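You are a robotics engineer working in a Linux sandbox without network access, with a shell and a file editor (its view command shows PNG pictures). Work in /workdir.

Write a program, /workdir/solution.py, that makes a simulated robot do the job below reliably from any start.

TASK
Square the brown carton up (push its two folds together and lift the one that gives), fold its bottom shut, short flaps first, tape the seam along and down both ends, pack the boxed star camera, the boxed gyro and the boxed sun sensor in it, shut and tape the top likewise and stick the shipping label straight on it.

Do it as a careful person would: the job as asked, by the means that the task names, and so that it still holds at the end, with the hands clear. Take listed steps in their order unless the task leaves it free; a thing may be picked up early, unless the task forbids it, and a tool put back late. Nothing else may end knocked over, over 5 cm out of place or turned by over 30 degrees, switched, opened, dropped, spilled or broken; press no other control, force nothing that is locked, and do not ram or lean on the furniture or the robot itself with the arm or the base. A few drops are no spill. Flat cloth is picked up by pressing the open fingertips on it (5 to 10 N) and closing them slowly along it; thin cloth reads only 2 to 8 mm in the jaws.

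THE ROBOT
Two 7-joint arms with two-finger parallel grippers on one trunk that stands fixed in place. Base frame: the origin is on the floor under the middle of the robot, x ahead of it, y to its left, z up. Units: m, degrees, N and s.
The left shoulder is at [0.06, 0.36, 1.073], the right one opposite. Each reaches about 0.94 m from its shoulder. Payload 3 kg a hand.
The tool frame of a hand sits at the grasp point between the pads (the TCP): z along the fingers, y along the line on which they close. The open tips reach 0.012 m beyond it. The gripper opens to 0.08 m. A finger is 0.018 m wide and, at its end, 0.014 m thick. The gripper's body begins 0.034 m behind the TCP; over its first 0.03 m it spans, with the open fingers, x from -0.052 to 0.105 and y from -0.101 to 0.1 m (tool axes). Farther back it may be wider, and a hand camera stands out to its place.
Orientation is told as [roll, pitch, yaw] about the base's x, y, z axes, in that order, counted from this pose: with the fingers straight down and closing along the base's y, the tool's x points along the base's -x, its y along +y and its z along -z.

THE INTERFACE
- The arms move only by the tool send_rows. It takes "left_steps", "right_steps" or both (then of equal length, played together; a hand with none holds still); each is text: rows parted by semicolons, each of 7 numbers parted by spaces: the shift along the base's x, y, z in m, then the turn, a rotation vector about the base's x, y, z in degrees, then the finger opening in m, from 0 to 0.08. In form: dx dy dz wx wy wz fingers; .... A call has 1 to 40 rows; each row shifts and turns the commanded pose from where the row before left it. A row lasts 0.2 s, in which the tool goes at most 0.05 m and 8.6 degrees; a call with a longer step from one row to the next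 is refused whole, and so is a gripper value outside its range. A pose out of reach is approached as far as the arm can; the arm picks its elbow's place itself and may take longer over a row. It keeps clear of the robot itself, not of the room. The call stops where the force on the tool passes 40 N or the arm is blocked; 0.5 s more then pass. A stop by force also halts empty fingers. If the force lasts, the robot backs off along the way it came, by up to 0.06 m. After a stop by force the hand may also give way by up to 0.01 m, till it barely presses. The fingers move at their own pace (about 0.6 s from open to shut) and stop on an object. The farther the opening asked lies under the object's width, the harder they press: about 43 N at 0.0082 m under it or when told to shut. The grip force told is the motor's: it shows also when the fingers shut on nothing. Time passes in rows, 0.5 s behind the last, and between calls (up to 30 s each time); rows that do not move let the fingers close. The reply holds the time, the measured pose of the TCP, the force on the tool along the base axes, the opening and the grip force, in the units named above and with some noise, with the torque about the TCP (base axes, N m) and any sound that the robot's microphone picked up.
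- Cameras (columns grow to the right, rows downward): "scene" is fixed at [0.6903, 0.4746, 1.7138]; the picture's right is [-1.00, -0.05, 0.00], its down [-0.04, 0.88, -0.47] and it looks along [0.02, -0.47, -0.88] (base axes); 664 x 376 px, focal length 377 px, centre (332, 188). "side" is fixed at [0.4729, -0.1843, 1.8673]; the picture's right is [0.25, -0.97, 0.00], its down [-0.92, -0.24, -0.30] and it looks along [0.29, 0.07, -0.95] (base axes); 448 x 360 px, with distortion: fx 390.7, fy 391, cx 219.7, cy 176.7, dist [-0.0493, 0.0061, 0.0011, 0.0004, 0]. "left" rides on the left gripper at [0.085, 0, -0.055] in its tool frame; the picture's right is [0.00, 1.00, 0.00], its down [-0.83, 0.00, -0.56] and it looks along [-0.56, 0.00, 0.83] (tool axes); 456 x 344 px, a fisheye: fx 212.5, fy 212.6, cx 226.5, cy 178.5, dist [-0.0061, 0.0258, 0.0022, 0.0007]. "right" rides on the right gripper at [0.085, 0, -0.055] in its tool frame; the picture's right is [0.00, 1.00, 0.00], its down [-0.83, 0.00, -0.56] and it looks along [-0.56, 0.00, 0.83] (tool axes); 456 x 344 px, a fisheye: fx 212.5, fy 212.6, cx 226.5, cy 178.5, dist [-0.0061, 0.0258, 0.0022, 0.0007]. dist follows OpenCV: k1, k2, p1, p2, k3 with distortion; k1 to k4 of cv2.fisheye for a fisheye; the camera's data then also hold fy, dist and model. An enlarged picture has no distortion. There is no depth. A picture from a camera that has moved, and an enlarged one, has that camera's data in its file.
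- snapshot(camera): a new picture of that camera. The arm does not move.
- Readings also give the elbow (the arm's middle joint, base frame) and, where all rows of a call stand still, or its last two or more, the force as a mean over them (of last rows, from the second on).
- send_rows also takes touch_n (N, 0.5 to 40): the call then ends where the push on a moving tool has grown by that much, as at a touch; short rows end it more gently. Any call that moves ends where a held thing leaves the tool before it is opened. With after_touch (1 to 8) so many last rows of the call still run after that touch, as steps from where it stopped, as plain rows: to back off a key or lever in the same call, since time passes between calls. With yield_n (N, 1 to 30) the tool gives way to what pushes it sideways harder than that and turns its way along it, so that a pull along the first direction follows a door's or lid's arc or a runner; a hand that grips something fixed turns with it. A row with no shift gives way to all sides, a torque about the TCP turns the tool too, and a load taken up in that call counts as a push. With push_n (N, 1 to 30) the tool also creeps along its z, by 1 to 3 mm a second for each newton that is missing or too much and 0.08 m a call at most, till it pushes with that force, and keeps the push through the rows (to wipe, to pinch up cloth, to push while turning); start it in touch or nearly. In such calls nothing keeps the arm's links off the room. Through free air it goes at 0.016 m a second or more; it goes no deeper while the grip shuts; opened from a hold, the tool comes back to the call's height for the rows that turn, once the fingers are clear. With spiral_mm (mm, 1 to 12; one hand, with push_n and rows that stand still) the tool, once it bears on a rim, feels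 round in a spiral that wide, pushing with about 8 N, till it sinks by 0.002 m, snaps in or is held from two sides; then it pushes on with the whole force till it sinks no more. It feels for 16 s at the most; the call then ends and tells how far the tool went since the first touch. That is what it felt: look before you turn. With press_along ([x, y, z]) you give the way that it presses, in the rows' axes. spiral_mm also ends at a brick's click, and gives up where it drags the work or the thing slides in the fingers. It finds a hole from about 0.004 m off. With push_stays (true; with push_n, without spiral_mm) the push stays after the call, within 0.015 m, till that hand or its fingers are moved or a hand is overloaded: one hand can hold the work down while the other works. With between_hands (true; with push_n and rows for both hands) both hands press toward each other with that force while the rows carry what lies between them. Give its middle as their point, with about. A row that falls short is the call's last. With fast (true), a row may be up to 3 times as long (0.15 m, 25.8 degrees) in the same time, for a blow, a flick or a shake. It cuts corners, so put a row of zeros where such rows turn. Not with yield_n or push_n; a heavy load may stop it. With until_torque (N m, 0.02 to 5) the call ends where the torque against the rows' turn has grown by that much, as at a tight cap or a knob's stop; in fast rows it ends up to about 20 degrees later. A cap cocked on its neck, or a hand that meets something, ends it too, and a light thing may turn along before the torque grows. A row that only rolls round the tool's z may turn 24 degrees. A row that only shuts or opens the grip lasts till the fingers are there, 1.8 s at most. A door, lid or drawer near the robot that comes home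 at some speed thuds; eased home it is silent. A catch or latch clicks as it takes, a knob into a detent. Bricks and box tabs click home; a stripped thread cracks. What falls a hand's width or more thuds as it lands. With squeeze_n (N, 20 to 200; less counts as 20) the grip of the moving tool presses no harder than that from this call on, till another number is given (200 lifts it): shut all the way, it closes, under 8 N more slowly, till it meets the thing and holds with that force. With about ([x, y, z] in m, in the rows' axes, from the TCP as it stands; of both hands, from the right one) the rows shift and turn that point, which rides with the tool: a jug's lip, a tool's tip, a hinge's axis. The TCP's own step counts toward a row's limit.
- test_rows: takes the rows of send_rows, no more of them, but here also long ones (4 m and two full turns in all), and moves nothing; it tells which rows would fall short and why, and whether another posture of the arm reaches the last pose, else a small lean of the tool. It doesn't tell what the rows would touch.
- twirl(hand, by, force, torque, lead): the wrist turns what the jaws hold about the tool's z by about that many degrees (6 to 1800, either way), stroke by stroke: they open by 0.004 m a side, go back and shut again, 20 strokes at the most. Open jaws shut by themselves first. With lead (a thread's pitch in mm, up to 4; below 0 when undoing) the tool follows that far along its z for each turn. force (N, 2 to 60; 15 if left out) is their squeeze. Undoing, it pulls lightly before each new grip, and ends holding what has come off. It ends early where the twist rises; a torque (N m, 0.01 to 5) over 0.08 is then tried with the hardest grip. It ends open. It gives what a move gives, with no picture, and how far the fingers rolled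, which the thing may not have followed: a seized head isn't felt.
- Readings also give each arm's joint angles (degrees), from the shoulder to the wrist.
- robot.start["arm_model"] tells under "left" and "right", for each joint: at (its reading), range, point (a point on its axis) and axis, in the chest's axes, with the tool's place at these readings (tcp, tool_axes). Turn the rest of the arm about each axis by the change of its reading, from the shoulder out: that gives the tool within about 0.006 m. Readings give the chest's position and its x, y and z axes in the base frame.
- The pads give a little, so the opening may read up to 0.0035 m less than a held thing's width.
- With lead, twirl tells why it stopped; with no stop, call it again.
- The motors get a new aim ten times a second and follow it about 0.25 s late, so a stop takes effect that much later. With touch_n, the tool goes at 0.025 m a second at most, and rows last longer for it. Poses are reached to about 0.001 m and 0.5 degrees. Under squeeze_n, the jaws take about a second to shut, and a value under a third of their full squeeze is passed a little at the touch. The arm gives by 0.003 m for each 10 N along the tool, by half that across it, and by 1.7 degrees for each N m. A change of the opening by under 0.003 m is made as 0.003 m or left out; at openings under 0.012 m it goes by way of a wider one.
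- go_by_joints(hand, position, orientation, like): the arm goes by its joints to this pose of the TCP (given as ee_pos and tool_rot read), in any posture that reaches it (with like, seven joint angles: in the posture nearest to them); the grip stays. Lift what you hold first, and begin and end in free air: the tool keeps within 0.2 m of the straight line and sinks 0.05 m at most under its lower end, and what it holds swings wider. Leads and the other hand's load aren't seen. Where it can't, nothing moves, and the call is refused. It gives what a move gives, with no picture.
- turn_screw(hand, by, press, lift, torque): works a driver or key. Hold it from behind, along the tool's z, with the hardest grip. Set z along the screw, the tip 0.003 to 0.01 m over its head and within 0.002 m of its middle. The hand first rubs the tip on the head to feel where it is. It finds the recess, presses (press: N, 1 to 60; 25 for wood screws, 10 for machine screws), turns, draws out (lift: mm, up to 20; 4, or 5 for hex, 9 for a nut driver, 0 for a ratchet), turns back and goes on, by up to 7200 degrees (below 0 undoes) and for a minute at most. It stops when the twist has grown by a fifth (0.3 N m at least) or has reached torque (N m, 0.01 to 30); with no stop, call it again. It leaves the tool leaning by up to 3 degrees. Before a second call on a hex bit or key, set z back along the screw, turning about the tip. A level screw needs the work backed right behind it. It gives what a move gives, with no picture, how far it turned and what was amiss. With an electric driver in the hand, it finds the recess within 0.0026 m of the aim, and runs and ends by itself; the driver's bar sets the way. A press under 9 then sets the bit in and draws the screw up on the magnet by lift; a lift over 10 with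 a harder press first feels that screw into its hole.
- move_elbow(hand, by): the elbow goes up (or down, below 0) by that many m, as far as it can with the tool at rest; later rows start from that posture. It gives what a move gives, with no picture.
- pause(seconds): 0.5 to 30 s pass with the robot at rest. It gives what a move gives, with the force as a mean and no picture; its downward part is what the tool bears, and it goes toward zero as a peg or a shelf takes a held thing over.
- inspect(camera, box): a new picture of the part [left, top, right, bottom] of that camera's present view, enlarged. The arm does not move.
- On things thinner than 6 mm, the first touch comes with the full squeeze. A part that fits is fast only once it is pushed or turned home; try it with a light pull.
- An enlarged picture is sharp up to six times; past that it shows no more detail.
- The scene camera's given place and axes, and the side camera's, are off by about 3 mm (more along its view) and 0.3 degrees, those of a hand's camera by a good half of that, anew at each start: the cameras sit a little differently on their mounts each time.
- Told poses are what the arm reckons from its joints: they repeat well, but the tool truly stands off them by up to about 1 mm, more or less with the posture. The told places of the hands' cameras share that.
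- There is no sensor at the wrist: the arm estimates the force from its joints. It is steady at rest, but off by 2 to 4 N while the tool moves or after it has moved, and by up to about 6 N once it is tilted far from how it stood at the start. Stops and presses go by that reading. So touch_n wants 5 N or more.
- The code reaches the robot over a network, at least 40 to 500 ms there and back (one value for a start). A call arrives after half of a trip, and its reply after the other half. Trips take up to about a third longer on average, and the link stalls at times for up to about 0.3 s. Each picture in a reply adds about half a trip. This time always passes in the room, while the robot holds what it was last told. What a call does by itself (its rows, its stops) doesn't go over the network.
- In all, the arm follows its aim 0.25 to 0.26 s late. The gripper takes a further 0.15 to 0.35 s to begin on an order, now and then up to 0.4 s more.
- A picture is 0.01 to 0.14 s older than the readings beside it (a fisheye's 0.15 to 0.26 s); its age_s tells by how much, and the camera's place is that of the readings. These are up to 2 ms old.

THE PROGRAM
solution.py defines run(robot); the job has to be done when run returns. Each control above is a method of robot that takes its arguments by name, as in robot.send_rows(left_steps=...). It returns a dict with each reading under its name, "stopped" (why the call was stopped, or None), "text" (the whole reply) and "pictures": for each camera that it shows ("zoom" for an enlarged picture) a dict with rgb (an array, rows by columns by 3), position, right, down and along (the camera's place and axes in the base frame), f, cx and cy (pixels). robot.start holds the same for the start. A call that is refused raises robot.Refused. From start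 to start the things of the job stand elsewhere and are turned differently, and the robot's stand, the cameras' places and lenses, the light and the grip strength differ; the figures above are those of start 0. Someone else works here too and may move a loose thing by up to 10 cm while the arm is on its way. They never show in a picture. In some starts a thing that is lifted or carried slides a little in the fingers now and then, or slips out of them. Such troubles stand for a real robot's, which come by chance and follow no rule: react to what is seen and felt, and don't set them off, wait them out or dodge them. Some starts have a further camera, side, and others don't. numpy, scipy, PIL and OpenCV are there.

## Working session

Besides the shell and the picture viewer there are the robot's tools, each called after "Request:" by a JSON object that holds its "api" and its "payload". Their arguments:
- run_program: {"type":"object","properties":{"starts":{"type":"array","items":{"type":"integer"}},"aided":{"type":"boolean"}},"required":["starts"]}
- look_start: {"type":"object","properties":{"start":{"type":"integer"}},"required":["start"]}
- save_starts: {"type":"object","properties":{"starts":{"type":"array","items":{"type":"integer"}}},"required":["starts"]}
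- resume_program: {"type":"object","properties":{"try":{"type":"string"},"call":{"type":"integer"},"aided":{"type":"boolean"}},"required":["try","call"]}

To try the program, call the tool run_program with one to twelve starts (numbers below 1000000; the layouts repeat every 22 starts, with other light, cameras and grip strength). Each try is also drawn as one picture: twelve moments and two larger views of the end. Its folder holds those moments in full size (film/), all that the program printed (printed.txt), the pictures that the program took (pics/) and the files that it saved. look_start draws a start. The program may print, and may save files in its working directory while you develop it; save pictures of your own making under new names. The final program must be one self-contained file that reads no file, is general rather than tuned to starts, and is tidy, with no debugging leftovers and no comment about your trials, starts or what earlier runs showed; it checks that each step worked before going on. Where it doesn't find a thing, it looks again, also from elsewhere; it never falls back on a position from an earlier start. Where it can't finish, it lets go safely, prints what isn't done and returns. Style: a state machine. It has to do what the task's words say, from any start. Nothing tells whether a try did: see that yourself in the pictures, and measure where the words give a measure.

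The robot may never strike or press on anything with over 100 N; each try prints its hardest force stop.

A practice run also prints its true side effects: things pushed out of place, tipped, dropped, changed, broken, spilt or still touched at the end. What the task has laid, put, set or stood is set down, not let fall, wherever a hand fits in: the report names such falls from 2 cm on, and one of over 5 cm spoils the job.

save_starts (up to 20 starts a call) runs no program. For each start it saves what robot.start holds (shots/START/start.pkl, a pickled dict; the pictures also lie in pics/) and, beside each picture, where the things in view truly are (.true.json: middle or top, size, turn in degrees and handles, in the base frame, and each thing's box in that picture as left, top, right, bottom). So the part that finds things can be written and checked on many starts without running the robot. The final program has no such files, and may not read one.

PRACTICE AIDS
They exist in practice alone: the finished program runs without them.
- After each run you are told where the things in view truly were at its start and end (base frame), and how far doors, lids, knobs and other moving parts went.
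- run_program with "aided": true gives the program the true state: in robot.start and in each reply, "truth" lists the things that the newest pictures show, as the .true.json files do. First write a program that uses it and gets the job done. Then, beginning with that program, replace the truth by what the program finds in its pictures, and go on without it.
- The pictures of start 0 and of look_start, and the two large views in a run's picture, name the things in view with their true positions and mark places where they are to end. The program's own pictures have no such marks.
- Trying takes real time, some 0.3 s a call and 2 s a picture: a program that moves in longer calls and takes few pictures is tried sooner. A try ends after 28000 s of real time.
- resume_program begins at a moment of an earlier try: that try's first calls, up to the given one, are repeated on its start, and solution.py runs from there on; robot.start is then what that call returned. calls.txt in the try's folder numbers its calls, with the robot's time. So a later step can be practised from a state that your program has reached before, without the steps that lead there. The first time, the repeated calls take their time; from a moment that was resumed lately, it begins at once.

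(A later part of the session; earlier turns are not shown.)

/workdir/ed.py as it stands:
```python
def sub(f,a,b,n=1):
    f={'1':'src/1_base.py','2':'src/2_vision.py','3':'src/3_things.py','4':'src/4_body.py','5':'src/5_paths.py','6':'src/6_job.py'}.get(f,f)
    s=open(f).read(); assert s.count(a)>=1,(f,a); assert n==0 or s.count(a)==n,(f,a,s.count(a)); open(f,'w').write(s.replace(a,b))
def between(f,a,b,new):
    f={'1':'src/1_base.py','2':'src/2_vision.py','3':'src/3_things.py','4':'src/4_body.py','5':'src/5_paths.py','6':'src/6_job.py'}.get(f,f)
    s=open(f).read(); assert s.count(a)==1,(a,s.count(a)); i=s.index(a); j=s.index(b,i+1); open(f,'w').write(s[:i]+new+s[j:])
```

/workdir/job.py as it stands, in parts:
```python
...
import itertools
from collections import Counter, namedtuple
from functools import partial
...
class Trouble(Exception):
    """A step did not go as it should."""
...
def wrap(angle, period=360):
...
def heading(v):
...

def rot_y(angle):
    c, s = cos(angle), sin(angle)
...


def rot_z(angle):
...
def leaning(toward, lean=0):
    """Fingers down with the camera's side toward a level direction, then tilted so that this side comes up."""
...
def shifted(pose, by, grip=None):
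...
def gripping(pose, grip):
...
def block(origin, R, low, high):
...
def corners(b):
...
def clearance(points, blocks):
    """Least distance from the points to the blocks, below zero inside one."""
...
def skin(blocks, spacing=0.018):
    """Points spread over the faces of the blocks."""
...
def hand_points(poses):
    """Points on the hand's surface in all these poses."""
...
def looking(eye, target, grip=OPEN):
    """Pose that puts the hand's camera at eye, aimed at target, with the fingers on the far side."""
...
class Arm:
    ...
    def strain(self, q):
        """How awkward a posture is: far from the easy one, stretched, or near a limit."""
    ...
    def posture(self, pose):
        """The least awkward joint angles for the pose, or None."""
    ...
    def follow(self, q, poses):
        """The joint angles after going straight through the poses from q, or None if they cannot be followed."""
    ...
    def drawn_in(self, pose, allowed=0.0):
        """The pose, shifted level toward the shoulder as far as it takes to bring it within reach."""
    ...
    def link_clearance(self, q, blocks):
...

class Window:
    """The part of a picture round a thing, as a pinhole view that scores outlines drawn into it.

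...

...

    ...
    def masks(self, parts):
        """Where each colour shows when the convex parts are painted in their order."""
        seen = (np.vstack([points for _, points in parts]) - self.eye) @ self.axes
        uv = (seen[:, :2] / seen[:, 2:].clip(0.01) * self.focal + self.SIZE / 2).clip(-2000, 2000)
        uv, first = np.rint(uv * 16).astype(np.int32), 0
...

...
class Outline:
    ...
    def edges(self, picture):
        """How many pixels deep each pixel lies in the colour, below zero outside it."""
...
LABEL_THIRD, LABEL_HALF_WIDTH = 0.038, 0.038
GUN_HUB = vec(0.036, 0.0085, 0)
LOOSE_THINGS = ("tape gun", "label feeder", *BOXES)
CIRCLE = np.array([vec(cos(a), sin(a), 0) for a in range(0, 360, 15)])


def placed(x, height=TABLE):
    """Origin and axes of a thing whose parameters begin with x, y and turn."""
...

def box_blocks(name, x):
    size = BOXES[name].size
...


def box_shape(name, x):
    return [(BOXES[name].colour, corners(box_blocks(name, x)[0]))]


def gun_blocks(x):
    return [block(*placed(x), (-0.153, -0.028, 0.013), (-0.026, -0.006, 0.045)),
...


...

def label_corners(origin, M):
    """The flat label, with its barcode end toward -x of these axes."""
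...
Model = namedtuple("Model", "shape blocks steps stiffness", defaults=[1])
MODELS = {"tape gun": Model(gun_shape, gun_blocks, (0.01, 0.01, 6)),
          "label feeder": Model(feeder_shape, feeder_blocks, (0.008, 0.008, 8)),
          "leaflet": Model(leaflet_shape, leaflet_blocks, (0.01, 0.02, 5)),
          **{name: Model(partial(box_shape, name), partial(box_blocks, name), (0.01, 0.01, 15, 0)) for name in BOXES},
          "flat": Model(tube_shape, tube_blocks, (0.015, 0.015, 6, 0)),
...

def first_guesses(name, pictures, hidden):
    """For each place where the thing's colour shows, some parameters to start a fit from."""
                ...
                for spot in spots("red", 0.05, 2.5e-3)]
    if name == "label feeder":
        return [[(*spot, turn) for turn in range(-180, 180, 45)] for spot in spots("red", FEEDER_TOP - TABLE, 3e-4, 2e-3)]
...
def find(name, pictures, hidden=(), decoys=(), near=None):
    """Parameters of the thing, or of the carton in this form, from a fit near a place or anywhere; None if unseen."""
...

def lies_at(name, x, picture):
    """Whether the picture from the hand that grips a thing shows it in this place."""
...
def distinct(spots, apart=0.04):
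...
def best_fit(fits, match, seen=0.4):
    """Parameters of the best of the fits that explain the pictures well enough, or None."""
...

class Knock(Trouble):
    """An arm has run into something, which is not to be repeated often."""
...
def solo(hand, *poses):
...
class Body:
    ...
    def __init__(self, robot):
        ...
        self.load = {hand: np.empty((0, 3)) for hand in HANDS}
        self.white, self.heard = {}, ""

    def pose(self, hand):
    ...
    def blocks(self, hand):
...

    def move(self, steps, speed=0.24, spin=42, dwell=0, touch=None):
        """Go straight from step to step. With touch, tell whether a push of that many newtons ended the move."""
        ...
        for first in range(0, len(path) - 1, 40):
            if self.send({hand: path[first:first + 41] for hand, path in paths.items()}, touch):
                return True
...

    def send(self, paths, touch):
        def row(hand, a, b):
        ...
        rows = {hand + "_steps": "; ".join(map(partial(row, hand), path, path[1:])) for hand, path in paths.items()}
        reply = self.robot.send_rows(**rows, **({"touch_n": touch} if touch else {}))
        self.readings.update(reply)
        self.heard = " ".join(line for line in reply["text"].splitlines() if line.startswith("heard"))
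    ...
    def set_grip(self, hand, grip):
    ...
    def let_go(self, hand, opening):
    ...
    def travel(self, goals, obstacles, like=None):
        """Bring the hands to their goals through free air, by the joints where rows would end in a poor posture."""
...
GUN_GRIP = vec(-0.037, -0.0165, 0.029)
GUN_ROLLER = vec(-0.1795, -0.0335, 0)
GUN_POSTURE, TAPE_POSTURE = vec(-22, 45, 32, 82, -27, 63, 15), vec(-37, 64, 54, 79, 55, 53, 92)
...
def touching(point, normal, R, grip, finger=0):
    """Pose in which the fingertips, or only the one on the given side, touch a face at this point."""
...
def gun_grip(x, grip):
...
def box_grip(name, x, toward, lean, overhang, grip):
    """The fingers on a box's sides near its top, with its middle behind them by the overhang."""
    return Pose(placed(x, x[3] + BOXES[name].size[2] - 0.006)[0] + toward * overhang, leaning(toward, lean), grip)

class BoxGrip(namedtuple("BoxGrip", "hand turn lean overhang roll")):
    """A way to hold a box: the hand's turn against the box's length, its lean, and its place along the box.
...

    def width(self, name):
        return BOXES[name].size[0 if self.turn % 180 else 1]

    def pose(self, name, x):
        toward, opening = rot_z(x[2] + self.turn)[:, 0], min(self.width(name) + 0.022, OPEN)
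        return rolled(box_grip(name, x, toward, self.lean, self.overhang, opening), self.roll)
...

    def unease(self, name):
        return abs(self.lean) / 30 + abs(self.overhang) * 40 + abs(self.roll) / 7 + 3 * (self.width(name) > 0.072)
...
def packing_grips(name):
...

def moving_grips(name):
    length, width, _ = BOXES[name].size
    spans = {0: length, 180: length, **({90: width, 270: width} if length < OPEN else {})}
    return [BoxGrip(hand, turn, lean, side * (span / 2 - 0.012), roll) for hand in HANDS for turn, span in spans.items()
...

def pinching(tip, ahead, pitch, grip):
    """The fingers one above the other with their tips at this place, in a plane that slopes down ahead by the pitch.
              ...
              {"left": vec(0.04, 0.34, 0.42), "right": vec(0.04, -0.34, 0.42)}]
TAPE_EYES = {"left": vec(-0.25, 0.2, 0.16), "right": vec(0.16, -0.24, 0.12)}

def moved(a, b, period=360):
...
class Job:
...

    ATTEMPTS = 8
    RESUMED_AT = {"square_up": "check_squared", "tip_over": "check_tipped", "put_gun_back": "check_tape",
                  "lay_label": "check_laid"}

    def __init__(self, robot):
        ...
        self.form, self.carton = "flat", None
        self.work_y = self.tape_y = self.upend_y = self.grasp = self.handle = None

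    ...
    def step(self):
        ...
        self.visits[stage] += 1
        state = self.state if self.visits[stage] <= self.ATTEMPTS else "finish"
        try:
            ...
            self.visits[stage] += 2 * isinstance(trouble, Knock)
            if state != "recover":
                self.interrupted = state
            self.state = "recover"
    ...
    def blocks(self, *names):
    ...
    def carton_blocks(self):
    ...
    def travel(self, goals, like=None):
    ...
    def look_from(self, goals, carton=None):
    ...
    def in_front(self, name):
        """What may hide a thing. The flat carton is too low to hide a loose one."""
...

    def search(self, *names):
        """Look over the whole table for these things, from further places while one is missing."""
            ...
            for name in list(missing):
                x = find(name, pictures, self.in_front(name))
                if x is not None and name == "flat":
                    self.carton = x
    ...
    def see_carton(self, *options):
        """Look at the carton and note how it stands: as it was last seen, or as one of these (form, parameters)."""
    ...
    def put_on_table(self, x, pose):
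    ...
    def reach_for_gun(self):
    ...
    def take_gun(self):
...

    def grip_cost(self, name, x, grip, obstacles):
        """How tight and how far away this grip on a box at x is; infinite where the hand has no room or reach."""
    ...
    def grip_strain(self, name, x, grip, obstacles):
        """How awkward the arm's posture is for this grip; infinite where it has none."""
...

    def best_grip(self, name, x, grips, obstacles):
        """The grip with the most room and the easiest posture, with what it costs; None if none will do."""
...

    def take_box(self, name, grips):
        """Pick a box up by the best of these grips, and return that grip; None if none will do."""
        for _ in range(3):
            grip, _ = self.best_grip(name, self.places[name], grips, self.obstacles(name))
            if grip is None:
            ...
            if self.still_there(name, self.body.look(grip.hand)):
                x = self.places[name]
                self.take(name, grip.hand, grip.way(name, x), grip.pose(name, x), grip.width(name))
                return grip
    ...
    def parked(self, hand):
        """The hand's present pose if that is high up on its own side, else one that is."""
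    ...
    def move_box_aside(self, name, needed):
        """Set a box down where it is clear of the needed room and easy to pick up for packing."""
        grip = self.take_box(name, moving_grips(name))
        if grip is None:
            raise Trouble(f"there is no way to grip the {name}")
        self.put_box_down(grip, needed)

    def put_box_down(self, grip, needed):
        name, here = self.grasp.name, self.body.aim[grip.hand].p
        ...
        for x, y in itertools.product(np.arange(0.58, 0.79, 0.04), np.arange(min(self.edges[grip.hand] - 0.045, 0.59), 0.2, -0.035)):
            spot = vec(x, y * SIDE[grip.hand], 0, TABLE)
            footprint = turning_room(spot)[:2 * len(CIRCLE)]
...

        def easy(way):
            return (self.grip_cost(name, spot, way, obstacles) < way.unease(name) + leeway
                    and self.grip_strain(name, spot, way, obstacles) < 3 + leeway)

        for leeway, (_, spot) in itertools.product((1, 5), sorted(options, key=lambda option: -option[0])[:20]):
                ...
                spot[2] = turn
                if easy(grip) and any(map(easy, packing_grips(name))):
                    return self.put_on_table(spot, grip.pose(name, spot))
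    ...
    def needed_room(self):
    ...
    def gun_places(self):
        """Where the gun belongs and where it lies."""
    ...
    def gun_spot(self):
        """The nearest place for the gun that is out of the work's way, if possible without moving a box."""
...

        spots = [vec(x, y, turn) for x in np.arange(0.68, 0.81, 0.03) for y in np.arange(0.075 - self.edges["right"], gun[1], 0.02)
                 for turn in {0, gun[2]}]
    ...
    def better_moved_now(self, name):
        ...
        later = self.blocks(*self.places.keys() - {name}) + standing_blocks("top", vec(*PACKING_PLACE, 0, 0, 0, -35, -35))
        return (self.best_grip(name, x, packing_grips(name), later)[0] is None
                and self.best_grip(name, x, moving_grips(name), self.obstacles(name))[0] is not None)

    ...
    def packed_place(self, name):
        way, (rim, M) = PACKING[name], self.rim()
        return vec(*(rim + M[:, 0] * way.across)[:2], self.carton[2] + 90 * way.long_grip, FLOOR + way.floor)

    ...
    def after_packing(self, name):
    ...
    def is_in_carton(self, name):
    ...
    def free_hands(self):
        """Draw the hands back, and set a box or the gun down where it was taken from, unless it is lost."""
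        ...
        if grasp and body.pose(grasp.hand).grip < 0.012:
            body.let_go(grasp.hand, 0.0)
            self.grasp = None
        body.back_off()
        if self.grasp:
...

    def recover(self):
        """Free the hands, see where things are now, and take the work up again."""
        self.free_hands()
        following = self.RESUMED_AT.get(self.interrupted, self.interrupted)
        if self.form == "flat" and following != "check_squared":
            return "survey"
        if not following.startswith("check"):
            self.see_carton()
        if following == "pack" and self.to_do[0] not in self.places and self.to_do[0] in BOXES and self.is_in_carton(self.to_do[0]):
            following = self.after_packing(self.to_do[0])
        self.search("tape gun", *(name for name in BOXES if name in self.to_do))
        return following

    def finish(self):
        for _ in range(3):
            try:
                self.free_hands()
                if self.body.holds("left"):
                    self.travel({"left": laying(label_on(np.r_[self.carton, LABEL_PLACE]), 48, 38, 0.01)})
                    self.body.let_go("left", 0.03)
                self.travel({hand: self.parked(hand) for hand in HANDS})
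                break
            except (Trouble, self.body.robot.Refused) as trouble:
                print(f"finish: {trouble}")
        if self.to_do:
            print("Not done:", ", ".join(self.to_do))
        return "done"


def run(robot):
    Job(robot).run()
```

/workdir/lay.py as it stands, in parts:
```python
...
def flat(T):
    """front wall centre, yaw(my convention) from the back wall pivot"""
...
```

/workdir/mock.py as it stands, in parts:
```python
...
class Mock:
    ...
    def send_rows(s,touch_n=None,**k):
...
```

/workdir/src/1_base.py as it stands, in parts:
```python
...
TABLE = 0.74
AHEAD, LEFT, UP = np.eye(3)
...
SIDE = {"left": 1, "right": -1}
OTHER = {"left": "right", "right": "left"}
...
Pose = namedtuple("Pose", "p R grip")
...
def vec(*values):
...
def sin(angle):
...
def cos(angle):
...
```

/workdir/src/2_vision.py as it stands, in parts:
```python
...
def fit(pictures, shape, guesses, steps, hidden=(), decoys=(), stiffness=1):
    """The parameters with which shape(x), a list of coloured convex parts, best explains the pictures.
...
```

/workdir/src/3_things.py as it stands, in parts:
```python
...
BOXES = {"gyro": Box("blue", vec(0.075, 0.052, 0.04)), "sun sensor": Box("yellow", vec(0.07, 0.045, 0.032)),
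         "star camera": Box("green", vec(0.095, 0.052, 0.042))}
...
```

View /workdir/v/a.png

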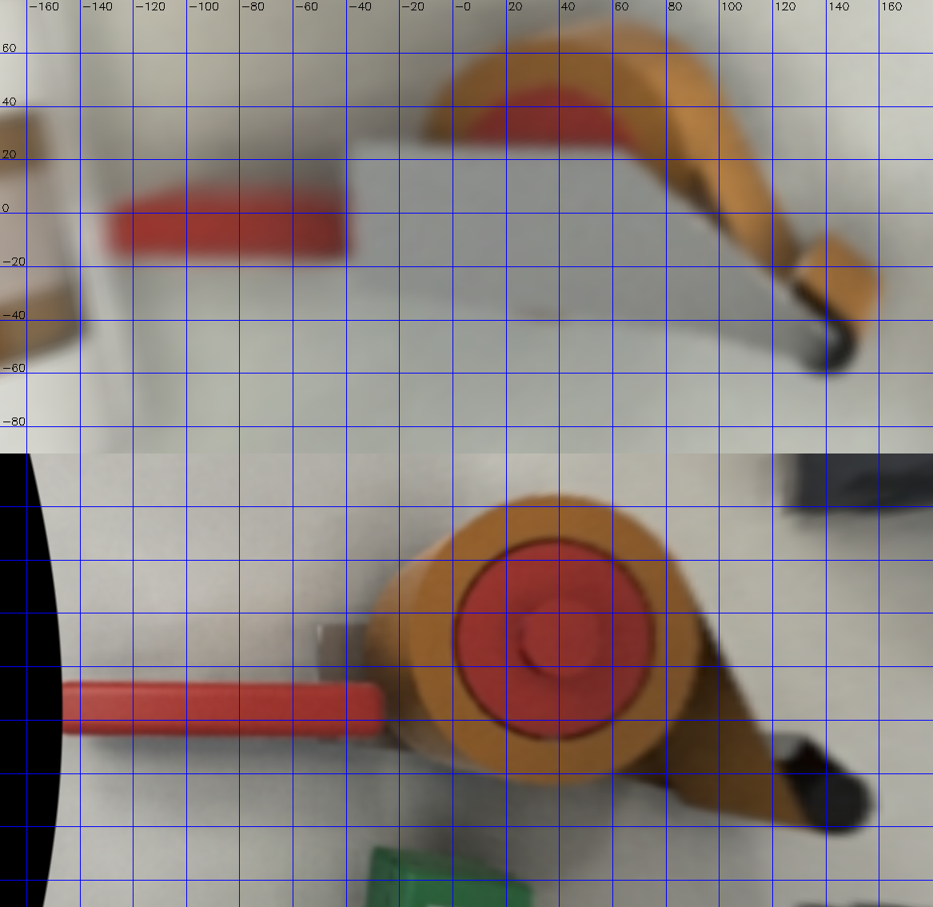

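```bash
cd /workdir && grep -n "tape gun\|gun_" src/6_job.py | cut -c1-170; grep -n "GUN\|gun" mock.py q1.py tail.py | cut -c1-160
```

```text
27:    RESUMED_AT = {"square_up": "check_squared", "tip_over": "check_tipped", "put_gun_back": "check_tape",
34:        self.places, self.edges, self.gun_taken_from = {}, {}, []
78:        others = ("tape gun", "label feeder") if name in LOOSE_THINGS else LOOSE_THINGS
114:        return find(form, pictures, self.blocks("tape gun", "label feeder"), self.blocks("leaflet"), guesses)
164:        slip = self.gun_slip() if name == "tape gun" else None
171:            self.travel({"right": shifted(gun_grip(self.places["tape gun"], 0.05), vec(0.02, 0, 0.16))})
172:            if self.still_there("tape gun", self.body.look("right")):
174:        raise Trouble("the tape gun keeps moving")
177:        if not self.still_there("tape gun", self.body.look("right")):
178:            raise Trouble("the tape gun has been moved")
179:        x = self.places["tape gun"]
180:        pose = gun_grip(x, 0.05)
181:        self.gun_taken_from.append(x)
182:        picture = self.take("tape gun", "right", [shifted(pose, UP * 0.045), pose], pose, 0.022)
183:        self.handle = Outline(picture, pose, "red", gun_blocks(x)[0])
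185:    def gun_slip(self):
279:        home = self.gun_places()[0]
280:        gun = np.vstack([hand_points([gun_grip(home, 0.05)]), skin(gun_blocks(home), 0.03)])
297:        return np.vstack([self.work_room()] + [self.gun_room(x) for x in self.gun_places()])
299:    def gun_places(self):
301:        return self.gun_taken_from[:1] + [self.places["tape gun"]]
304:    def gun_room(x):
305:        return np.vstack([skin(gun_blocks(x), 0.03), low_points(solo("right", gun_grip(x, 0.05)))])
307:    def gun_spot(self):
309:        gun, arm = self.places["tape gun"], self.body.arms["right"]
312:        if clearance(room, gun_blocks(gun)) > 0.008:
316:            points = self.gun_room(x)
322:            if clearance(room, gun_blocks(x)) > 0.02 and arm.posture(shifted(gun_grip(x, 0.05), UP * 0.16)) is not None:
336:        gun_spot = self.gun_spot()
337:        needed = np.vstack([self.needed_room(), self.gun_room(gun_spot)])
338:        work = np.vstack([self.work_room(), self.gun_room(gun_spot)])
343:        if gun_spot is self.places["tape gun"]:
347:        self.put_on_table(gun_spot, gun_grip(gun_spot, 0.05))
467:        slip = self.gun_slip()
469:            raise Trouble("the tape gun has slid in the fingers")
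482:                raise Trouble("the tape gun has caught on the carton")
522:        return "put_gun_back"
524:    def put_gun_back(self):
525:        spot = self.gun_taken_from[0 if self.form == "top" else -1]
526:        self.put_on_table(spot, gun_grip(spot, 0.05))
712:        self.search("tape gun", *(name for name in BOXES if name in self.to_do))
mock.py:50:    def gun_slip(s): s.body.robot.pics+=1; return np.zeros(3)
mock.py:75:    j.P['tape gun']=j.P.pop('gun'); j.P['label feeder']=j.P.pop('feeder'); j.P['leaflet']=vec(*LEAF.get(n,(1.1,0,0)))
q1.py:8:    if 'red tape gun' in T: t=T['red tape gun']; P['gun']=vec(*t['centre'][:2],t['yaw'])
q1.py:9:    else: P['gun']={17:vec(0.866,-0.455,-10),21:vec(0.802,-0.221,13)}[s%22]
q1.py:29:        out.append([round(clearance(hand_points([q[h]]),fixed+gun_blocks(P['gun']))*1000) for h in HANDS])
q1.py:30:    print(s,P['feeder'].round(2),P['gun'].round(2),out,'|',[round(clearance(A+LEFT*y,fixed)*1000) for y in np.arange(-0.12,0.05,0.04)],[round(clearance
tail.py:31:                    line += ' roller ' + str(((P.p + P.R @ GUN_ROLLER - fr.f_locals['top']) @ fr.f_locals['M']).round(4))
tail.py:51:    key = {'tape gun': ('gun',), 'label feeder': ('label',), 'leaflet': ('leaflet',)}.get(name, (name,) if name in BOXES else ('brown',))
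tail.py:53:_slip = Job.gun_slip
tail.py:59:Job.gun_slip = slip
```

```bash
cd /workdir && python3 - <<'E'
from ed import *
# ---- geometry
sub('1','''def rot_y(angle):''','''def rot_x(angle):
    c, s = cos(angle), sin(angle)
    return np.array([[1, 0, 0], [0, c, -s], [0, s, c]])


def rot_y(angle):''')
# ---- vision
sub('2','''class Window:''','''class Solid(list):
    """Parts of a thing that may be seen from any side, and so are painted from the farthest to the nearest."""


class Window:''')
sub('2','''        seen = (np.vstack([points for _, points in parts]) - self.eye) @ self.axes
''','''        if isinstance(parts, Solid):
            parts = sorted(parts, key=lambda part: -np.linalg.norm(part[1].mean(0) - self.eye))
        seen = (np.vstack([points for _, points in parts]) - self.eye) @ self.axes
''')
# ---- things
sub('3','''GUN_HUB = vec(0.036, 0.0085, 0)
''','''GUN_HUB = vec(0.036, 0.0085, 0)
FLAT, ON_SIDE, ON_END = range(3)
UPSIDE_DOWN, ON_ROLL, ON_ROLLER = range(1, 4)
GUN_STANCES = [(np.eye(3), 0.028), (rot_x(180), 0.028), (rot_x(-90) @ rot_z(-20.9), 0.049), (rot_x(90) @ rot_z(6.4), 0.045)]
''')
between('3','def box_blocks(name, x):','def box_shape','''def box_size(name, x):
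    """Length, width and height of the box as it lies. x: middle, turn, stance, and the height that it stands at."""
    return BOXES[name].size[[[0, 1, 2], [0, 2, 1], [1, 2, 0]][int(x[3])]]


def box_blocks(name, x):
    size = box_size(name, x)
    return [block(*placed(x, x[4]), size * (-0.5, -0.5, 0), size * (0.5, 0.5, 1))]


''')
between('3','def gun_blocks(x):','def label_corners','''def gun_frame(x):
    """Origin and axes of the gun, which has its nose toward x and its side plate at z = 0. x: middle, turn, stance."""
    stance, height = GUN_STANCES[int(x[3])]
    middle, M = placed(x, TABLE + height)
    return middle - M @ stance @ UP * 0.028, M @ stance


def gun_blocks(x):
    return [block(*gun_frame(x), *span) for span in (
        ((-0.153, -0.028, 0.013), (-0.026, -0.006, 0.045)), ((-0.002, -0.046, 0), (0.074, 0.063, 0.056)),
        ((-0.018, -0.03, 0), (0.09, 0.047, 0.056)), ((-0.04, -0.063, 0), (0.154, -0.005, 0.056)))]


def prism(frame, outline, *heights):
    return frame[0] + np.vstack([outline + UP * z for z in heights]) @ frame[1].T


def gun_shape(x):
    frame = gun_frame(x)
    return [("red", corners(gun_blocks(x)[0])), (None, prism(frame, GUN_HUB + CIRCLE * 0.054, 0.005, 0.053)),
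            ("red", prism(frame, GUN_HUB + CIRCLE * 0.037, 0.056))]


def fallen_gun_shape(x):
    frame, (handle, (_, roll), hub) = gun_frame(x), gun_shape(x)
    plate = np.array([(-0.038, 0.026, 0), (0.065, 0.024, 0), (0.148, -0.048, 0), (0.14, -0.054, 0), (-0.038, -0.028, 0)])
    tape = np.array([(0.083, 0.035, 0), (0.131, -0.055, 0)])
    return Solid([handle, hub, ("card", roll), ("red", prism(frame, GUN_HUB + CIRCLE * 0.037, 0.004)),
                  (None, prism(frame, plate, -0.002)), ("card", prism(frame, tape, 0.005, 0.053)),
                  ("card", prism(frame, vec(0.141, -0.049, 0) + CIRCLE[::3] * 0.012, 0.005, 0.053))])


''')
sub('3','Model(gun_shape, gun_blocks, (0.01, 0.01, 6))','Model(gun_shape, gun_blocks, (0.01, 0.01, 6, 0))')
sub('3','(0.01, 0.01, 15, 0))','(0.01, 0.01, 15, 0, 0))')
between('3','def first_guesses','    if name == "label feeder":','''def spots_in(pictures, hidden, colour, height, *areas):
    return distinct([spot for p in pictures for spot in p.spots(colour, height, *areas, hidden=hidden)[:3]])


def first_guesses(name, pictures, hidden):
    """For each place where the thing's colour shows, some parameters to start a fit from."""
    spots = partial(spots_in, pictures, hidden)
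    if name in BOXES:
        colour, size = BOXES[name]
        return [[(*spot, turn, FLAT, TABLE) for turn in (0, 45, 90, 135)] for spot in spots(colour, size[2] * 0.8, 6e-4)]
    if name == "tape gun":
        return [[(*(spot - rot_z(turn)[:2] @ GUN_HUB), turn, FLAT) for turn in range(-180, 180, 30)]
                for spot in spots("red", 0.05, 2.5e-3)]
''')
sub('3','''def lies_at(name, x, picture):''','''def find_fallen(name, pictures, hidden, decoys):
    """Parameters of a box or of the gun, whichever way up it lies; None if unseen."""
    if name in BOXES:
        shape, groups = MODELS[name].shape, [[(*guess[:3], stance, TABLE) for guess in group]
                                             for group in first_guesses(name, pictures, hidden) for stance in range(3)]
    else:
        rolls = spots_in(pictures, [*hidden, *decoys], "card", 0.05, 1e-3, 0.03)
        reds = spots_in(pictures, hidden, "red", 0.03, 3e-4)
        turns = [(roll, heading(roll - red)) for roll in rolls for red in reds if 0.05 < np.linalg.norm(roll - red) < 0.25]
        shape, groups = fallen_gun_shape, [[(*(roll - rot_z(turn)[:2, 0] * 0.05), turn + change, stance) for change in (-25, 0, 25)]
                                           for roll, turn in turns[:6] for stance in range(4)]
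    return best_fit([fit(pictures, shape, guesses, MODELS[name].steps, hidden, decoys) for guesses in groups], 0.55, 0.3)


def lies_at(name, x, picture):''')
# ---- paths
sub('5','''    return Pose(placed(x, x[3] + BOXES[name].size[2] - 0.006)[0]''','''    return Pose(placed(x, x[4] + box_size(name, x)[2] - 0.006)[0]''')
sub('5','''    def width(self, name):
        return BOXES[name].size[0 if self.turn % 180 else 1]''','''    def width(self, name, x):
        return box_size(name, x)[0 if self.turn % 180 else 1]''')
sub('5','self.width(name)','self.width(name, x)',0)
sub('5','def unease(self, name):','def unease(self, name, x):')
sub('5','''def moving_grips(name):
    length, width, _ = BOXES[name].size
''','''def moving_grips(name, x):
    length, width, _ = box_size(name, x)
''')
sub('5','''def pinching(tip''','''def tumbling_grips(name, x):
    """Grips on a top edge of a box that is on its side or end, each with what it becomes once the box is tipped on.

    A box goes from its side to its end, and from its end to lying flat.
    """
    length, width, height = box_size(name, x)
    turns, span = ((0, 180), length) if x[3] == ON_SIDE else ((90, 270), width)
    return {BoxGrip(hand, turn, lean, side * (0.006 - span / 2), 0): BoxGrip(hand, 0, lean - 90 * side, side * (height / 2 - 0.006), 0)
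            for hand in HANDS for turn in turns for side, lean in ((1, 55), (-1, -35))}


def gun_top(x):
    """The middle of the roll's upper face, or the highest point of its rim."""
    origin, M = gun_frame(x)
    return origin + M @ (GUN_HUB + UP * 0.028) + UP * (0.054 if x[3] >= ON_ROLL else 0.028)


def toppled(x):
    """Where a gun that stands on edge will lie once it has fallen on its side plate."""
    origin, M = gun_frame(x)
    return vec(*(x[:2] - M[:2, 2] * 0.075), heading(M[:, 0] - M[:, 2] * M[2, 0]), FLAT)


def handle_end(x, side, lean):
    """The fingers on the end of the gun's handle, with the camera toward its nose if the side is positive."""
    origin, M = gun_frame(x)
    return Pose(origin + M @ HANDLE_END - UP * 0.004, leaning(M[:, 0] * side, lean), 0.05)


def laying_down(x, side, slope):
    """The fingers on the handle's end of a gun that slopes down to its nose, and will lie flat at x."""
    origin, M = gun_frame(x)
    nose = origin + M @ (GUN_NOSE + AHEAD * slope / 4000)
    return Pose(nose + M @ rot_y(slope) @ (HANDLE_END - GUN_NOSE), leaning(M[:, 0] * side, side * 0.6 * slope), 0.0)


def pinching(tip''')
sub('5','''GUN_ROLLER = ''','''HANDLE_END, GUN_NOSE = vec(-0.132, -0.0165, 0.029), vec(0.15, -0.0165, 0)
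GUN_ROLLER = ''')
# ---- body
sub('4','''        self.white, self.heard = {}, ""''','''        self.white, self.heard, self.squeeze = {}, "", FULL_SQUEEZE''')
sub('4','''class Knock(Trouble):''','''FULL_SQUEEZE = 200


class Knock(Trouble):''')
sub('4','dwell=0, touch=None):','dwell=0, touch=None, squeeze=FULL_SQUEEZE):')
sub('4','for hand, path in paths.items()}, touch):','for hand, path in paths.items()}, touch, squeeze):')
sub('4','def send(self, paths, touch):','def send(self, paths, touch, squeeze):')
sub('4','''        reply = self.robot.send_rows(**rows, **({"touch_n": touch} if touch else {}))
''','''        limits = {"touch_n": touch, "squeeze_n": squeeze if squeeze != self.squeeze else None}
        reply = self.robot.send_rows(**rows, **{name: limit for name, limit in limits.items() if limit})
        self.squeeze = squeeze
''')
# ---- job
sub('6','''    ATTEMPTS = 8
    RESUMED_AT = {"square_up": "check_squared", "tip_over": "check_tipped", "put_gun_back": "check_tape",
                  "lay_label": "check_laid"}
''','''    ATTEMPTS = defaultdict(lambda: 8, set_right=16)
    RESUMED_AT = {"square_up": "check_squared", "tip_over": "check_tipped", "lay_label": "check_laid"}
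''')
sub('1','from collections import Counter, namedtuple','from collections import Counter, defaultdict, namedtuple')
sub('6','self.visits[stage] <= self.ATTEMPTS else','self.visits[stage] <= self.ATTEMPTS[self.state] else')
sub('6','''        self.places, self.edges, self.gun_taken_from = {}, {}, []
''','''        self.places, self.edges, self.fallen = {}, {}, set()
''')
sub('6','''self.upend_y = self.grasp = self.handle = None''','''self.upend_y = self.gun_home = self.gun_rest = self.grasp = self.handle = None''')
sub('6','''            if state != "recover":
                self.interrupted = state''','''            if state not in ("recover", "set_right"):
                self.interrupted = self.RESUMED_AT.get(state, state)''')
sub('6','''                x = find(name, pictures, self.in_front(name))
                if x is not None and name == "flat":''','''                x = (find_fallen if name in self.fallen else find)(name, pictures, self.in_front(name), self.decoys(name))
                if x is not None and name == "flat":''')
sub('6','''    def search(self, *names):''','''    def decoys(self, name):
        """What has the same colour as a fallen thing."""
        return self.blocks("leaflet") + self.carton_blocks() if name in self.fallen and name not in BOXES else []

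    def search(self, *names):''')
sub('6','''        self.gun_taken_from.append(x)
''','''        self.gun_home = self.gun_places()[0]
''')
sub('6','''        return self.gun_taken_from[:1] + [self.places["tape gun"]]''','''        return [x for x in (self.gun_home, self.places["tape gun"]) if x is not None]''')
sub('6','''            self.travel({"right": shifted(gun_grip(self.places["tape gun"], 0.05), vec(0.02, 0, 0.16))})
''','''            above = shifted(gun_grip(self.places["tape gun"], 0.05), vec(0.02, 0, 0.16))
            self.travel({"right": self.body.arms["right"].drawn_in(above, 0.006)})
''')
between('6','    def grip_cost(self','    def best_grip','''    def way_cost(self, hand, way, obstacles):
        """How tight and how far away these poses are; infinite where the hand has no room or reach."""
        overreach = max(map(self.body.arms[hand].overreach, way))
        if overreach > 0.006:
            return np.inf
        points = hand_points(way)
        room = min(clearance(points, obstacles), points[:, 2].min() - TABLE + 0.004)
        return 400 * max(0, 0.015 - room) + 80 * max(0, overreach + 0.02) if room > 0.005 else np.inf

    def way_strain(self, hand, way, obstacles):
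        """How awkward the arm's posture is in the last of these poses; infinite where it has none."""
        arm = self.body.arms[hand]
        q = arm.posture(way[-1])
        if q is None or arm.follow(q, [shifted(way[-1], UP * 0.09)]) is None or arm.link_clearance(q, obstacles) < 0:
            return np.inf
        return arm.strain(q)

    def best_way(self, options, obstacles):
        """Of these (choice, hand, poses, unease), the choice with the most room and the easiest posture, if any."""
        costs = [unease + self.way_cost(hand, way, obstacles) for _, hand, way, unease in options]
        best, least = None, np.inf
        for i in np.argsort(costs)[:30]:
            choice, hand, way, _ = options[i]
            if costs[i] < least and (cost := costs[i] + self.way_strain(hand, way, obstacles)) < least:
                best, least = choice, cost
        return best

''')
between('6','    def best_grip','    def take_box','''    def best_grip(self, name, grips, obstacles):
        x = self.places[name]
        return self.best_way([(grip, grip.hand, grip.way(name, x), grip.unease(name, x)) for grip in grips], obstacles)

''')
sub('6','grip, _ = self.best_grip(name, self.places[name], grips, self.obstacles(name))','grip = self.best_grip(name, grips, self.obstacles(name))')
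sub('6','grip.width(name))','grip.width(name, x))')
sub('6','''        grip = self.take_box(name, moving_grips(name))
''','''        grip = self.take_box(name, moving_grips(name, self.places[name]))
''')
sub('6','''        self.put_box_down(grip, needed)

    def put_box_down(self, grip, needed):''','''        self.put_box_down(grip, self.grasp.place[3], needed)

    def put_box_down(self, grip, stance, needed):''')
sub('6','spot = vec(x, y * SIDE[grip.hand], 0, TABLE)','spot = vec(x, y * SIDE[grip.hand], 0, stance, TABLE)')
sub('6','''        def easy(way):
            return (self.grip_cost(name, spot, way, obstacles) < way.unease(name) + leeway
                    and self.grip_strain(name, spot, way, obstacles) < 3 + leeway)
''','''        def easy(hold):
            way = hold.hand, hold.way(name, spot), obstacles
            return self.way_cost(*way) < leeway and self.way_strain(*way) < 3 + leeway
''')
sub('6','''                if easy(grip) and any(map(easy, packing_grips(name))):''','''                if easy(grip) and any(map(easy, packing_grips(name) if stance == FLAT else tumbling_grips(name, spot))):''')
sub('6','spots = [vec(x, y, turn) for x','spots = [vec(x, y, turn, FLAT) for x')
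sub('6','''        x = self.places[name]
        later =''','''        later =''')
sub('6','''        return (self.best_grip(name, x, packing_grips(name), later)[0] is None
                and self.best_grip(name, x, moving_grips(name), self.obstacles(name))[0] is not None)''','''        return (self.best_grip(name, packing_grips(name), later) is None
                and self.best_grip(name, moving_grips(name, self.places[name]), self.obstacles(name)) is not None)''')
sub('6','''        gun_spot = self.gun_spot()
''','''        gun_spot = self.gun_rest = self.gun_spot()
''')
sub('6','''        spot = self.gun_taken_from[0 if self.form == "top" else -1]
        self.put_on_table(spot, gun_grip(spot, 0.05))
        return "check_tape"''','''        spot = self.gun_home if self.form == "top" else self.gun_rest
        if not self.grasp and moved(self.places["tape gun"], spot):
            self.reach_for_gun()
            self.take_gun()
        if self.grasp:
            self.put_on_table(spot, gun_grip(spot, 0.05))
        return "check_tape"''')
sub('6','self.carton[2] + 90 * way.long_grip, FLOOR + way.floor)','self.carton[2] + 90 * way.long_grip, FLAT, FLOOR + way.floor)')
sub('6','''            body.let_go(grasp.hand, 0.0)
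''','''            body.let_go(grasp.hand, 0.0)
            self.fallen.add(grasp.name)
''')
between('6','    def recover(self):','    def finish(self):','''    def recover(self):
        """Free the hands and see where things are now."""
        self.free_hands()
        if self.form == "flat" and self.interrupted != "check_squared":
            self.interrupted = "survey"
        elif not self.interrupted.startswith("check"):
            self.see_carton()
        name = self.to_do[0]
        if self.interrupted == "pack" and name in BOXES and name not in self.places and self.is_in_carton(name):
            self.fallen.discard(name)
            self.interrupted = self.after_packing(name)
        self.search("tape gun", *(name for name in BOXES if name in self.to_do))
        if self.edges and not self.gun_is_handy(self.places["tape gun"]):
            self.fallen.add("tape gun")
        return "set_right"

    def set_right(self):
        """Take one step toward having a fallen thing lie flat and within reach; with none left, go on with the work."""
        if not self.fallen:
            return self.interrupted
        name = min(self.fallen)
        x = self.examine(name)
        if x[3] == FLAT and (name in BOXES or self.gun_is_handy(x)):
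            self.fallen.remove(name)
        elif name in BOXES:
            self.tumble(name)
        elif not (x[3] == UPSIDE_DOWN and self.flip_gun(x) or x[3] >= ON_ROLL and self.topple_gun(x)):
            self.draw_gun(x)
        return "set_right"

    def examine(self, name):
        """Look at a fallen thing from two sides, to tell how it lies."""
        at = placed(self.places[name], TABLE + 0.03)[0]
        hand = "left" if at[1] > 0.05 else "right"
        self.travel({OTHER[hand]: self.parked(OTHER[hand])})
        pictures = [self.look_from({hand: looking(at + eye * (1, SIDE[hand], 1), at)})[0] for eye in CLOSE_EYES]
        x = find_fallen(name, pictures, self.in_front(name), self.decoys(name))
        if x is None:
            raise Trouble(f"cannot tell how the {name} lies")
        self.places[name] = x
        return x

    def tumble(self, name):
        """Tip a box on by a quarter turn, or else bring it where there is room for that."""
        grips, needed = tumbling_grips(name, self.places[name]), self.needed_room()
        grip = self.take_box(name, grips)
        if grip is None:
            return self.move_box_aside(name, needed)
        if self.grasp.place[3] == ON_SIDE:
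            return self.put_box_down(grips[grip], ON_END, needed)
        self.put_box_down(grips[grip], FLAT, needed)

    def gun_is_handy(self, x):
        way = "right", [gun_grip(x, 0.05)], self.obstacles("tape gun")
        return self.way_cost(*way) < np.inf and self.way_strain(*way) < 10

    def gun_fits(self, x, room):
        """Whether the gun would lie safely on the table at x, this far from other things."""
        points = skin(gun_blocks(x), 0.04)
        return (gun_top(x)[0] > 0.61 and x[0] > 0.6 and points[:, 1].min() > -0.03 - self.edges["right"]
                and x[1] > 0.08 - self.edges["right"] and clearance(points, self.obstacles("tape gun")) > room)

    def touch_gun(self, x, ways):
        """Bring the hand over the best of these ways to touch the gun, and return that way; None if none will do."""
        origin, M = gun_frame(x)
        obstacles = self.obstacles("tape gun") + [block(origin, M, (0.11, -0.063, 0), (0.154, -0.025, 0.056))]
        way = self.best_way([(way, "right", way, 1 + way[0].R[2, 2]) for way in ways], obstacles)
        if way is not None:
            self.travel({"right": shifted(way[0], UP * 0.06)})
        return way

    def draw_gun(self, x):
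        """Press the fingertips on the gun's roll and draw it to the nearest place that is free and easy to reach."""
        body, arm, others = self.body, self.body.arms["right"], self.obstacles("tape gun")
        points = skin(gun_blocks(x), 0.04)
        room = min(clearance(points, others), 0.015) - 0.005

        def is_good(shift):
            there = x + np.r_[shift, 0]
            lying = toppled(there) if x[3] >= ON_ROLL else there
            hold = handle_end(lying, 1, 0) if x[3] == UPSIDE_DOWN else gun_grip(lying, 0.05)
            return (arm.overreach(hold) < (0.02 if x[3] == UPSIDE_DOWN else -0.02) and self.gun_fits(there, 0.03)
                    and self.gun_fits(lying, 0.03) and clearance(hand_points([hold]), others) > 0.02
                    and all(clearance(points + shift * share, others) > room for share in np.linspace(0.1, 1, 10)))

        shifts = [vec(a, b, 0) for a, b in itertools.product(np.arange(-0.36, 0.37, 0.03), repeat=2) if np.hypot(a, b) > 0.04]
        shift = next(filter(is_good, sorted(shifts, key=np.linalg.norm)), None)
        if shift is None:
            raise Trouble("there is no room to draw the tape gun nearer")
        presses = [touching(gun_top(x) - rot_z(turn)[:, 0] * near * np.sign(lean), UP, leaning(rot_z(turn)[:, 0], lean), 0.015)
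                   for turn in range(0, 360, 30) for lean in range(-40, 51, 10) for near in (0, 0.035 * (x[3] < ON_ROLL))]
        way = self.touch_gun(x, [[press, shifted(press, shift)] for press in presses])
        if way is None:
            raise Trouble("the tape gun is out of reach")
        body.move(solo("right", shifted(way[0], UP * 0.025)), speed=0.1)
        if body.move(solo("right", shifted(way[0], UP * -0.015)), touch=8):
            pressed = shifted(body.aim["right"], UP * -0.002)
            body.move(solo("right", pressed, shifted(pressed, shift)), speed=0.06)
        body.move(solo("right", shifted(body.aim["right"], UP * 0.07)), speed=0.12)
        self.places["tape gun"] = x + np.r_[shift, 0]

    def topple_gun(self, x):
        """Ease a gun that stands on edge over on its side plate; tell whether there was room for that."""
        push = -gun_frame(x)[1][:, 2]
        starts = [Pose(gun_top(x) - push * 0.06 - UP * 0.008, leaning(np.cross(push, UP) * side, lean), 0.0)
                  for side in (-1, 1) for lean in range(-30, 31, 10)]
        way = self.gun_fits(toppled(x), 0.01) and self.touch_gun(x, [[start, shifted(start, push * 0.1)] for start in starts])
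        if way:
            self.body.move(solo("right", way[0]), speed=0.08)
            self.body.move(solo("right", way[1], shifted(way[1], UP * 0.05)), speed=0.03)
            self.places["tape gun"] = toppled(x)
        return bool(way)

    def flip_plan(self, x, side, lean):
        """A place to lay the gun down once it hangs from this grip on its handle's end, and the poses that lead there."""
        arm, others, grip = self.body.arms["right"], self.obstacles("tape gun"), handle_end(x, side, lean)
        hanging = arm.drawn_in(Pose(grip.p + UP * 0.33, leaning(rot_z(x[2])[:, 0] * side), 0.0), -0.01)
        spots = [vec(a, b, turn, FLAT) for a in np.arange(0.64, 0.81, 0.04) for b in np.arange(-0.6, -0.2, 0.04)
                 for turn in range(-180, 180, 30) if abs(wrap(turn - x[2] - 180)) < 100]
        spots.sort(key=lambda spot: np.linalg.norm(spot[:2] - self.gun_rest[:2]) + abs(spot[2]) / 500)
        for spot in itertools.islice((s for s in spots if self.gun_fits(s, 0.03) and self.gun_is_handy(s)), 8):
            down = [laying_down(spot, -side, slope) for slope in range(75, -1, -15)]
            way = [hanging, Pose(down[0].p + UP * 0.05, leaning(rot_z(spot[2])[:, 0] * -side), 0.0), shifted(down[0], UP * 0.05), *down]
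            column = np.vstack([np.linspace(way[0].p, way[1].p, 8) - UP * below for below in (0.1, 0.15, 0.2)])
            if clearance(column, others) > 0.06 and arm.follow(arm.posture(grip), way) is not None:
                return spot, way
        return None

    def flip_gun(self, x):
        """Let an upturned gun hang from its handle's end and lay it down the other way; tell whether that could be tried."""
        body, obstacles = self.body, self.obstacles("tape gun") + gun_blocks(x)[1:]
        for side in sorted((-1, 1), key=lambda side: side * cos(x[2])):
            lean = self.best_way([(lean, "right", [handle_end(x, side, lean)], abs(lean) / 20) for lean in range(-30, 31, 10)], obstacles)
            if lean is not None and (plan := self.flip_plan(x, side, lean)):
                break
        else:
            return False
        grip, (spot, way) = handle_end(x, side, lean), plan
        self.travel({"right": shifted(grip, UP * 0.07)})
        body.move(solo("right", shifted(grip, UP * 0.04)), speed=0.1)
        body.move(solo("right", grip), touch=10)
        body.move(solo("right", gripping(body.aim["right"], 0.0)), dwell=6, squeeze=20)
        if abs(body.pose("right").grip - 0.023) > 0.005:
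            raise Trouble("the fingers missed the tape gun")
        body.move(solo("right", way[0]), speed=0.1, dwell=3, squeeze=20)
        body.move(solo("right", way[0]), dwell=2)
        body.move(solo("right", *way[1:]), speed=0.1, spin=30)
        body.set_grip("right", 0.05)
        body.move(solo("right", shifted(body.aim["right"], UP * 0.08)), speed=0.12)
        self.places["tape gun"] = spot
        return True

''')
sub('6','''TAPE_EYES =''','''CLOSE_EYES = [vec(-0.12, 0.2, 0.25), vec(-0.1, -0.06, 0.28)]
TAPE_EYES =''')
E
sed -n 1,14p q1.py
```

```text
from pt import *
import lay,os
def truth_places(s):
    T={}
    for k in sorted(map(int,os.listdir('shots'))):
        if k%22==s%22: T={**lay.load(k),**T}
    P={}
    if 'red tape gun' in T: t=T['red tape gun']; P['gun']=vec(*t['centre'][:2],t['yaw'])
    else: P['gun']={17:vec(0.866,-0.455,-10),21:vec(0.802,-0.221,13)}[s%22]
    t=T['shipping label']; P['feeder']=vec(*t['centre'][:2],t['yaw']+90)
    for n in BOXES: t=T['boxed '+n]; P[n]=vec(*t['centre'][:2],t['yaw'],TABLE)
    p,y=lay.flat(T); P['lying']=vec(*p[:2],y,2)
    return P
if __name__=='__main__':
```

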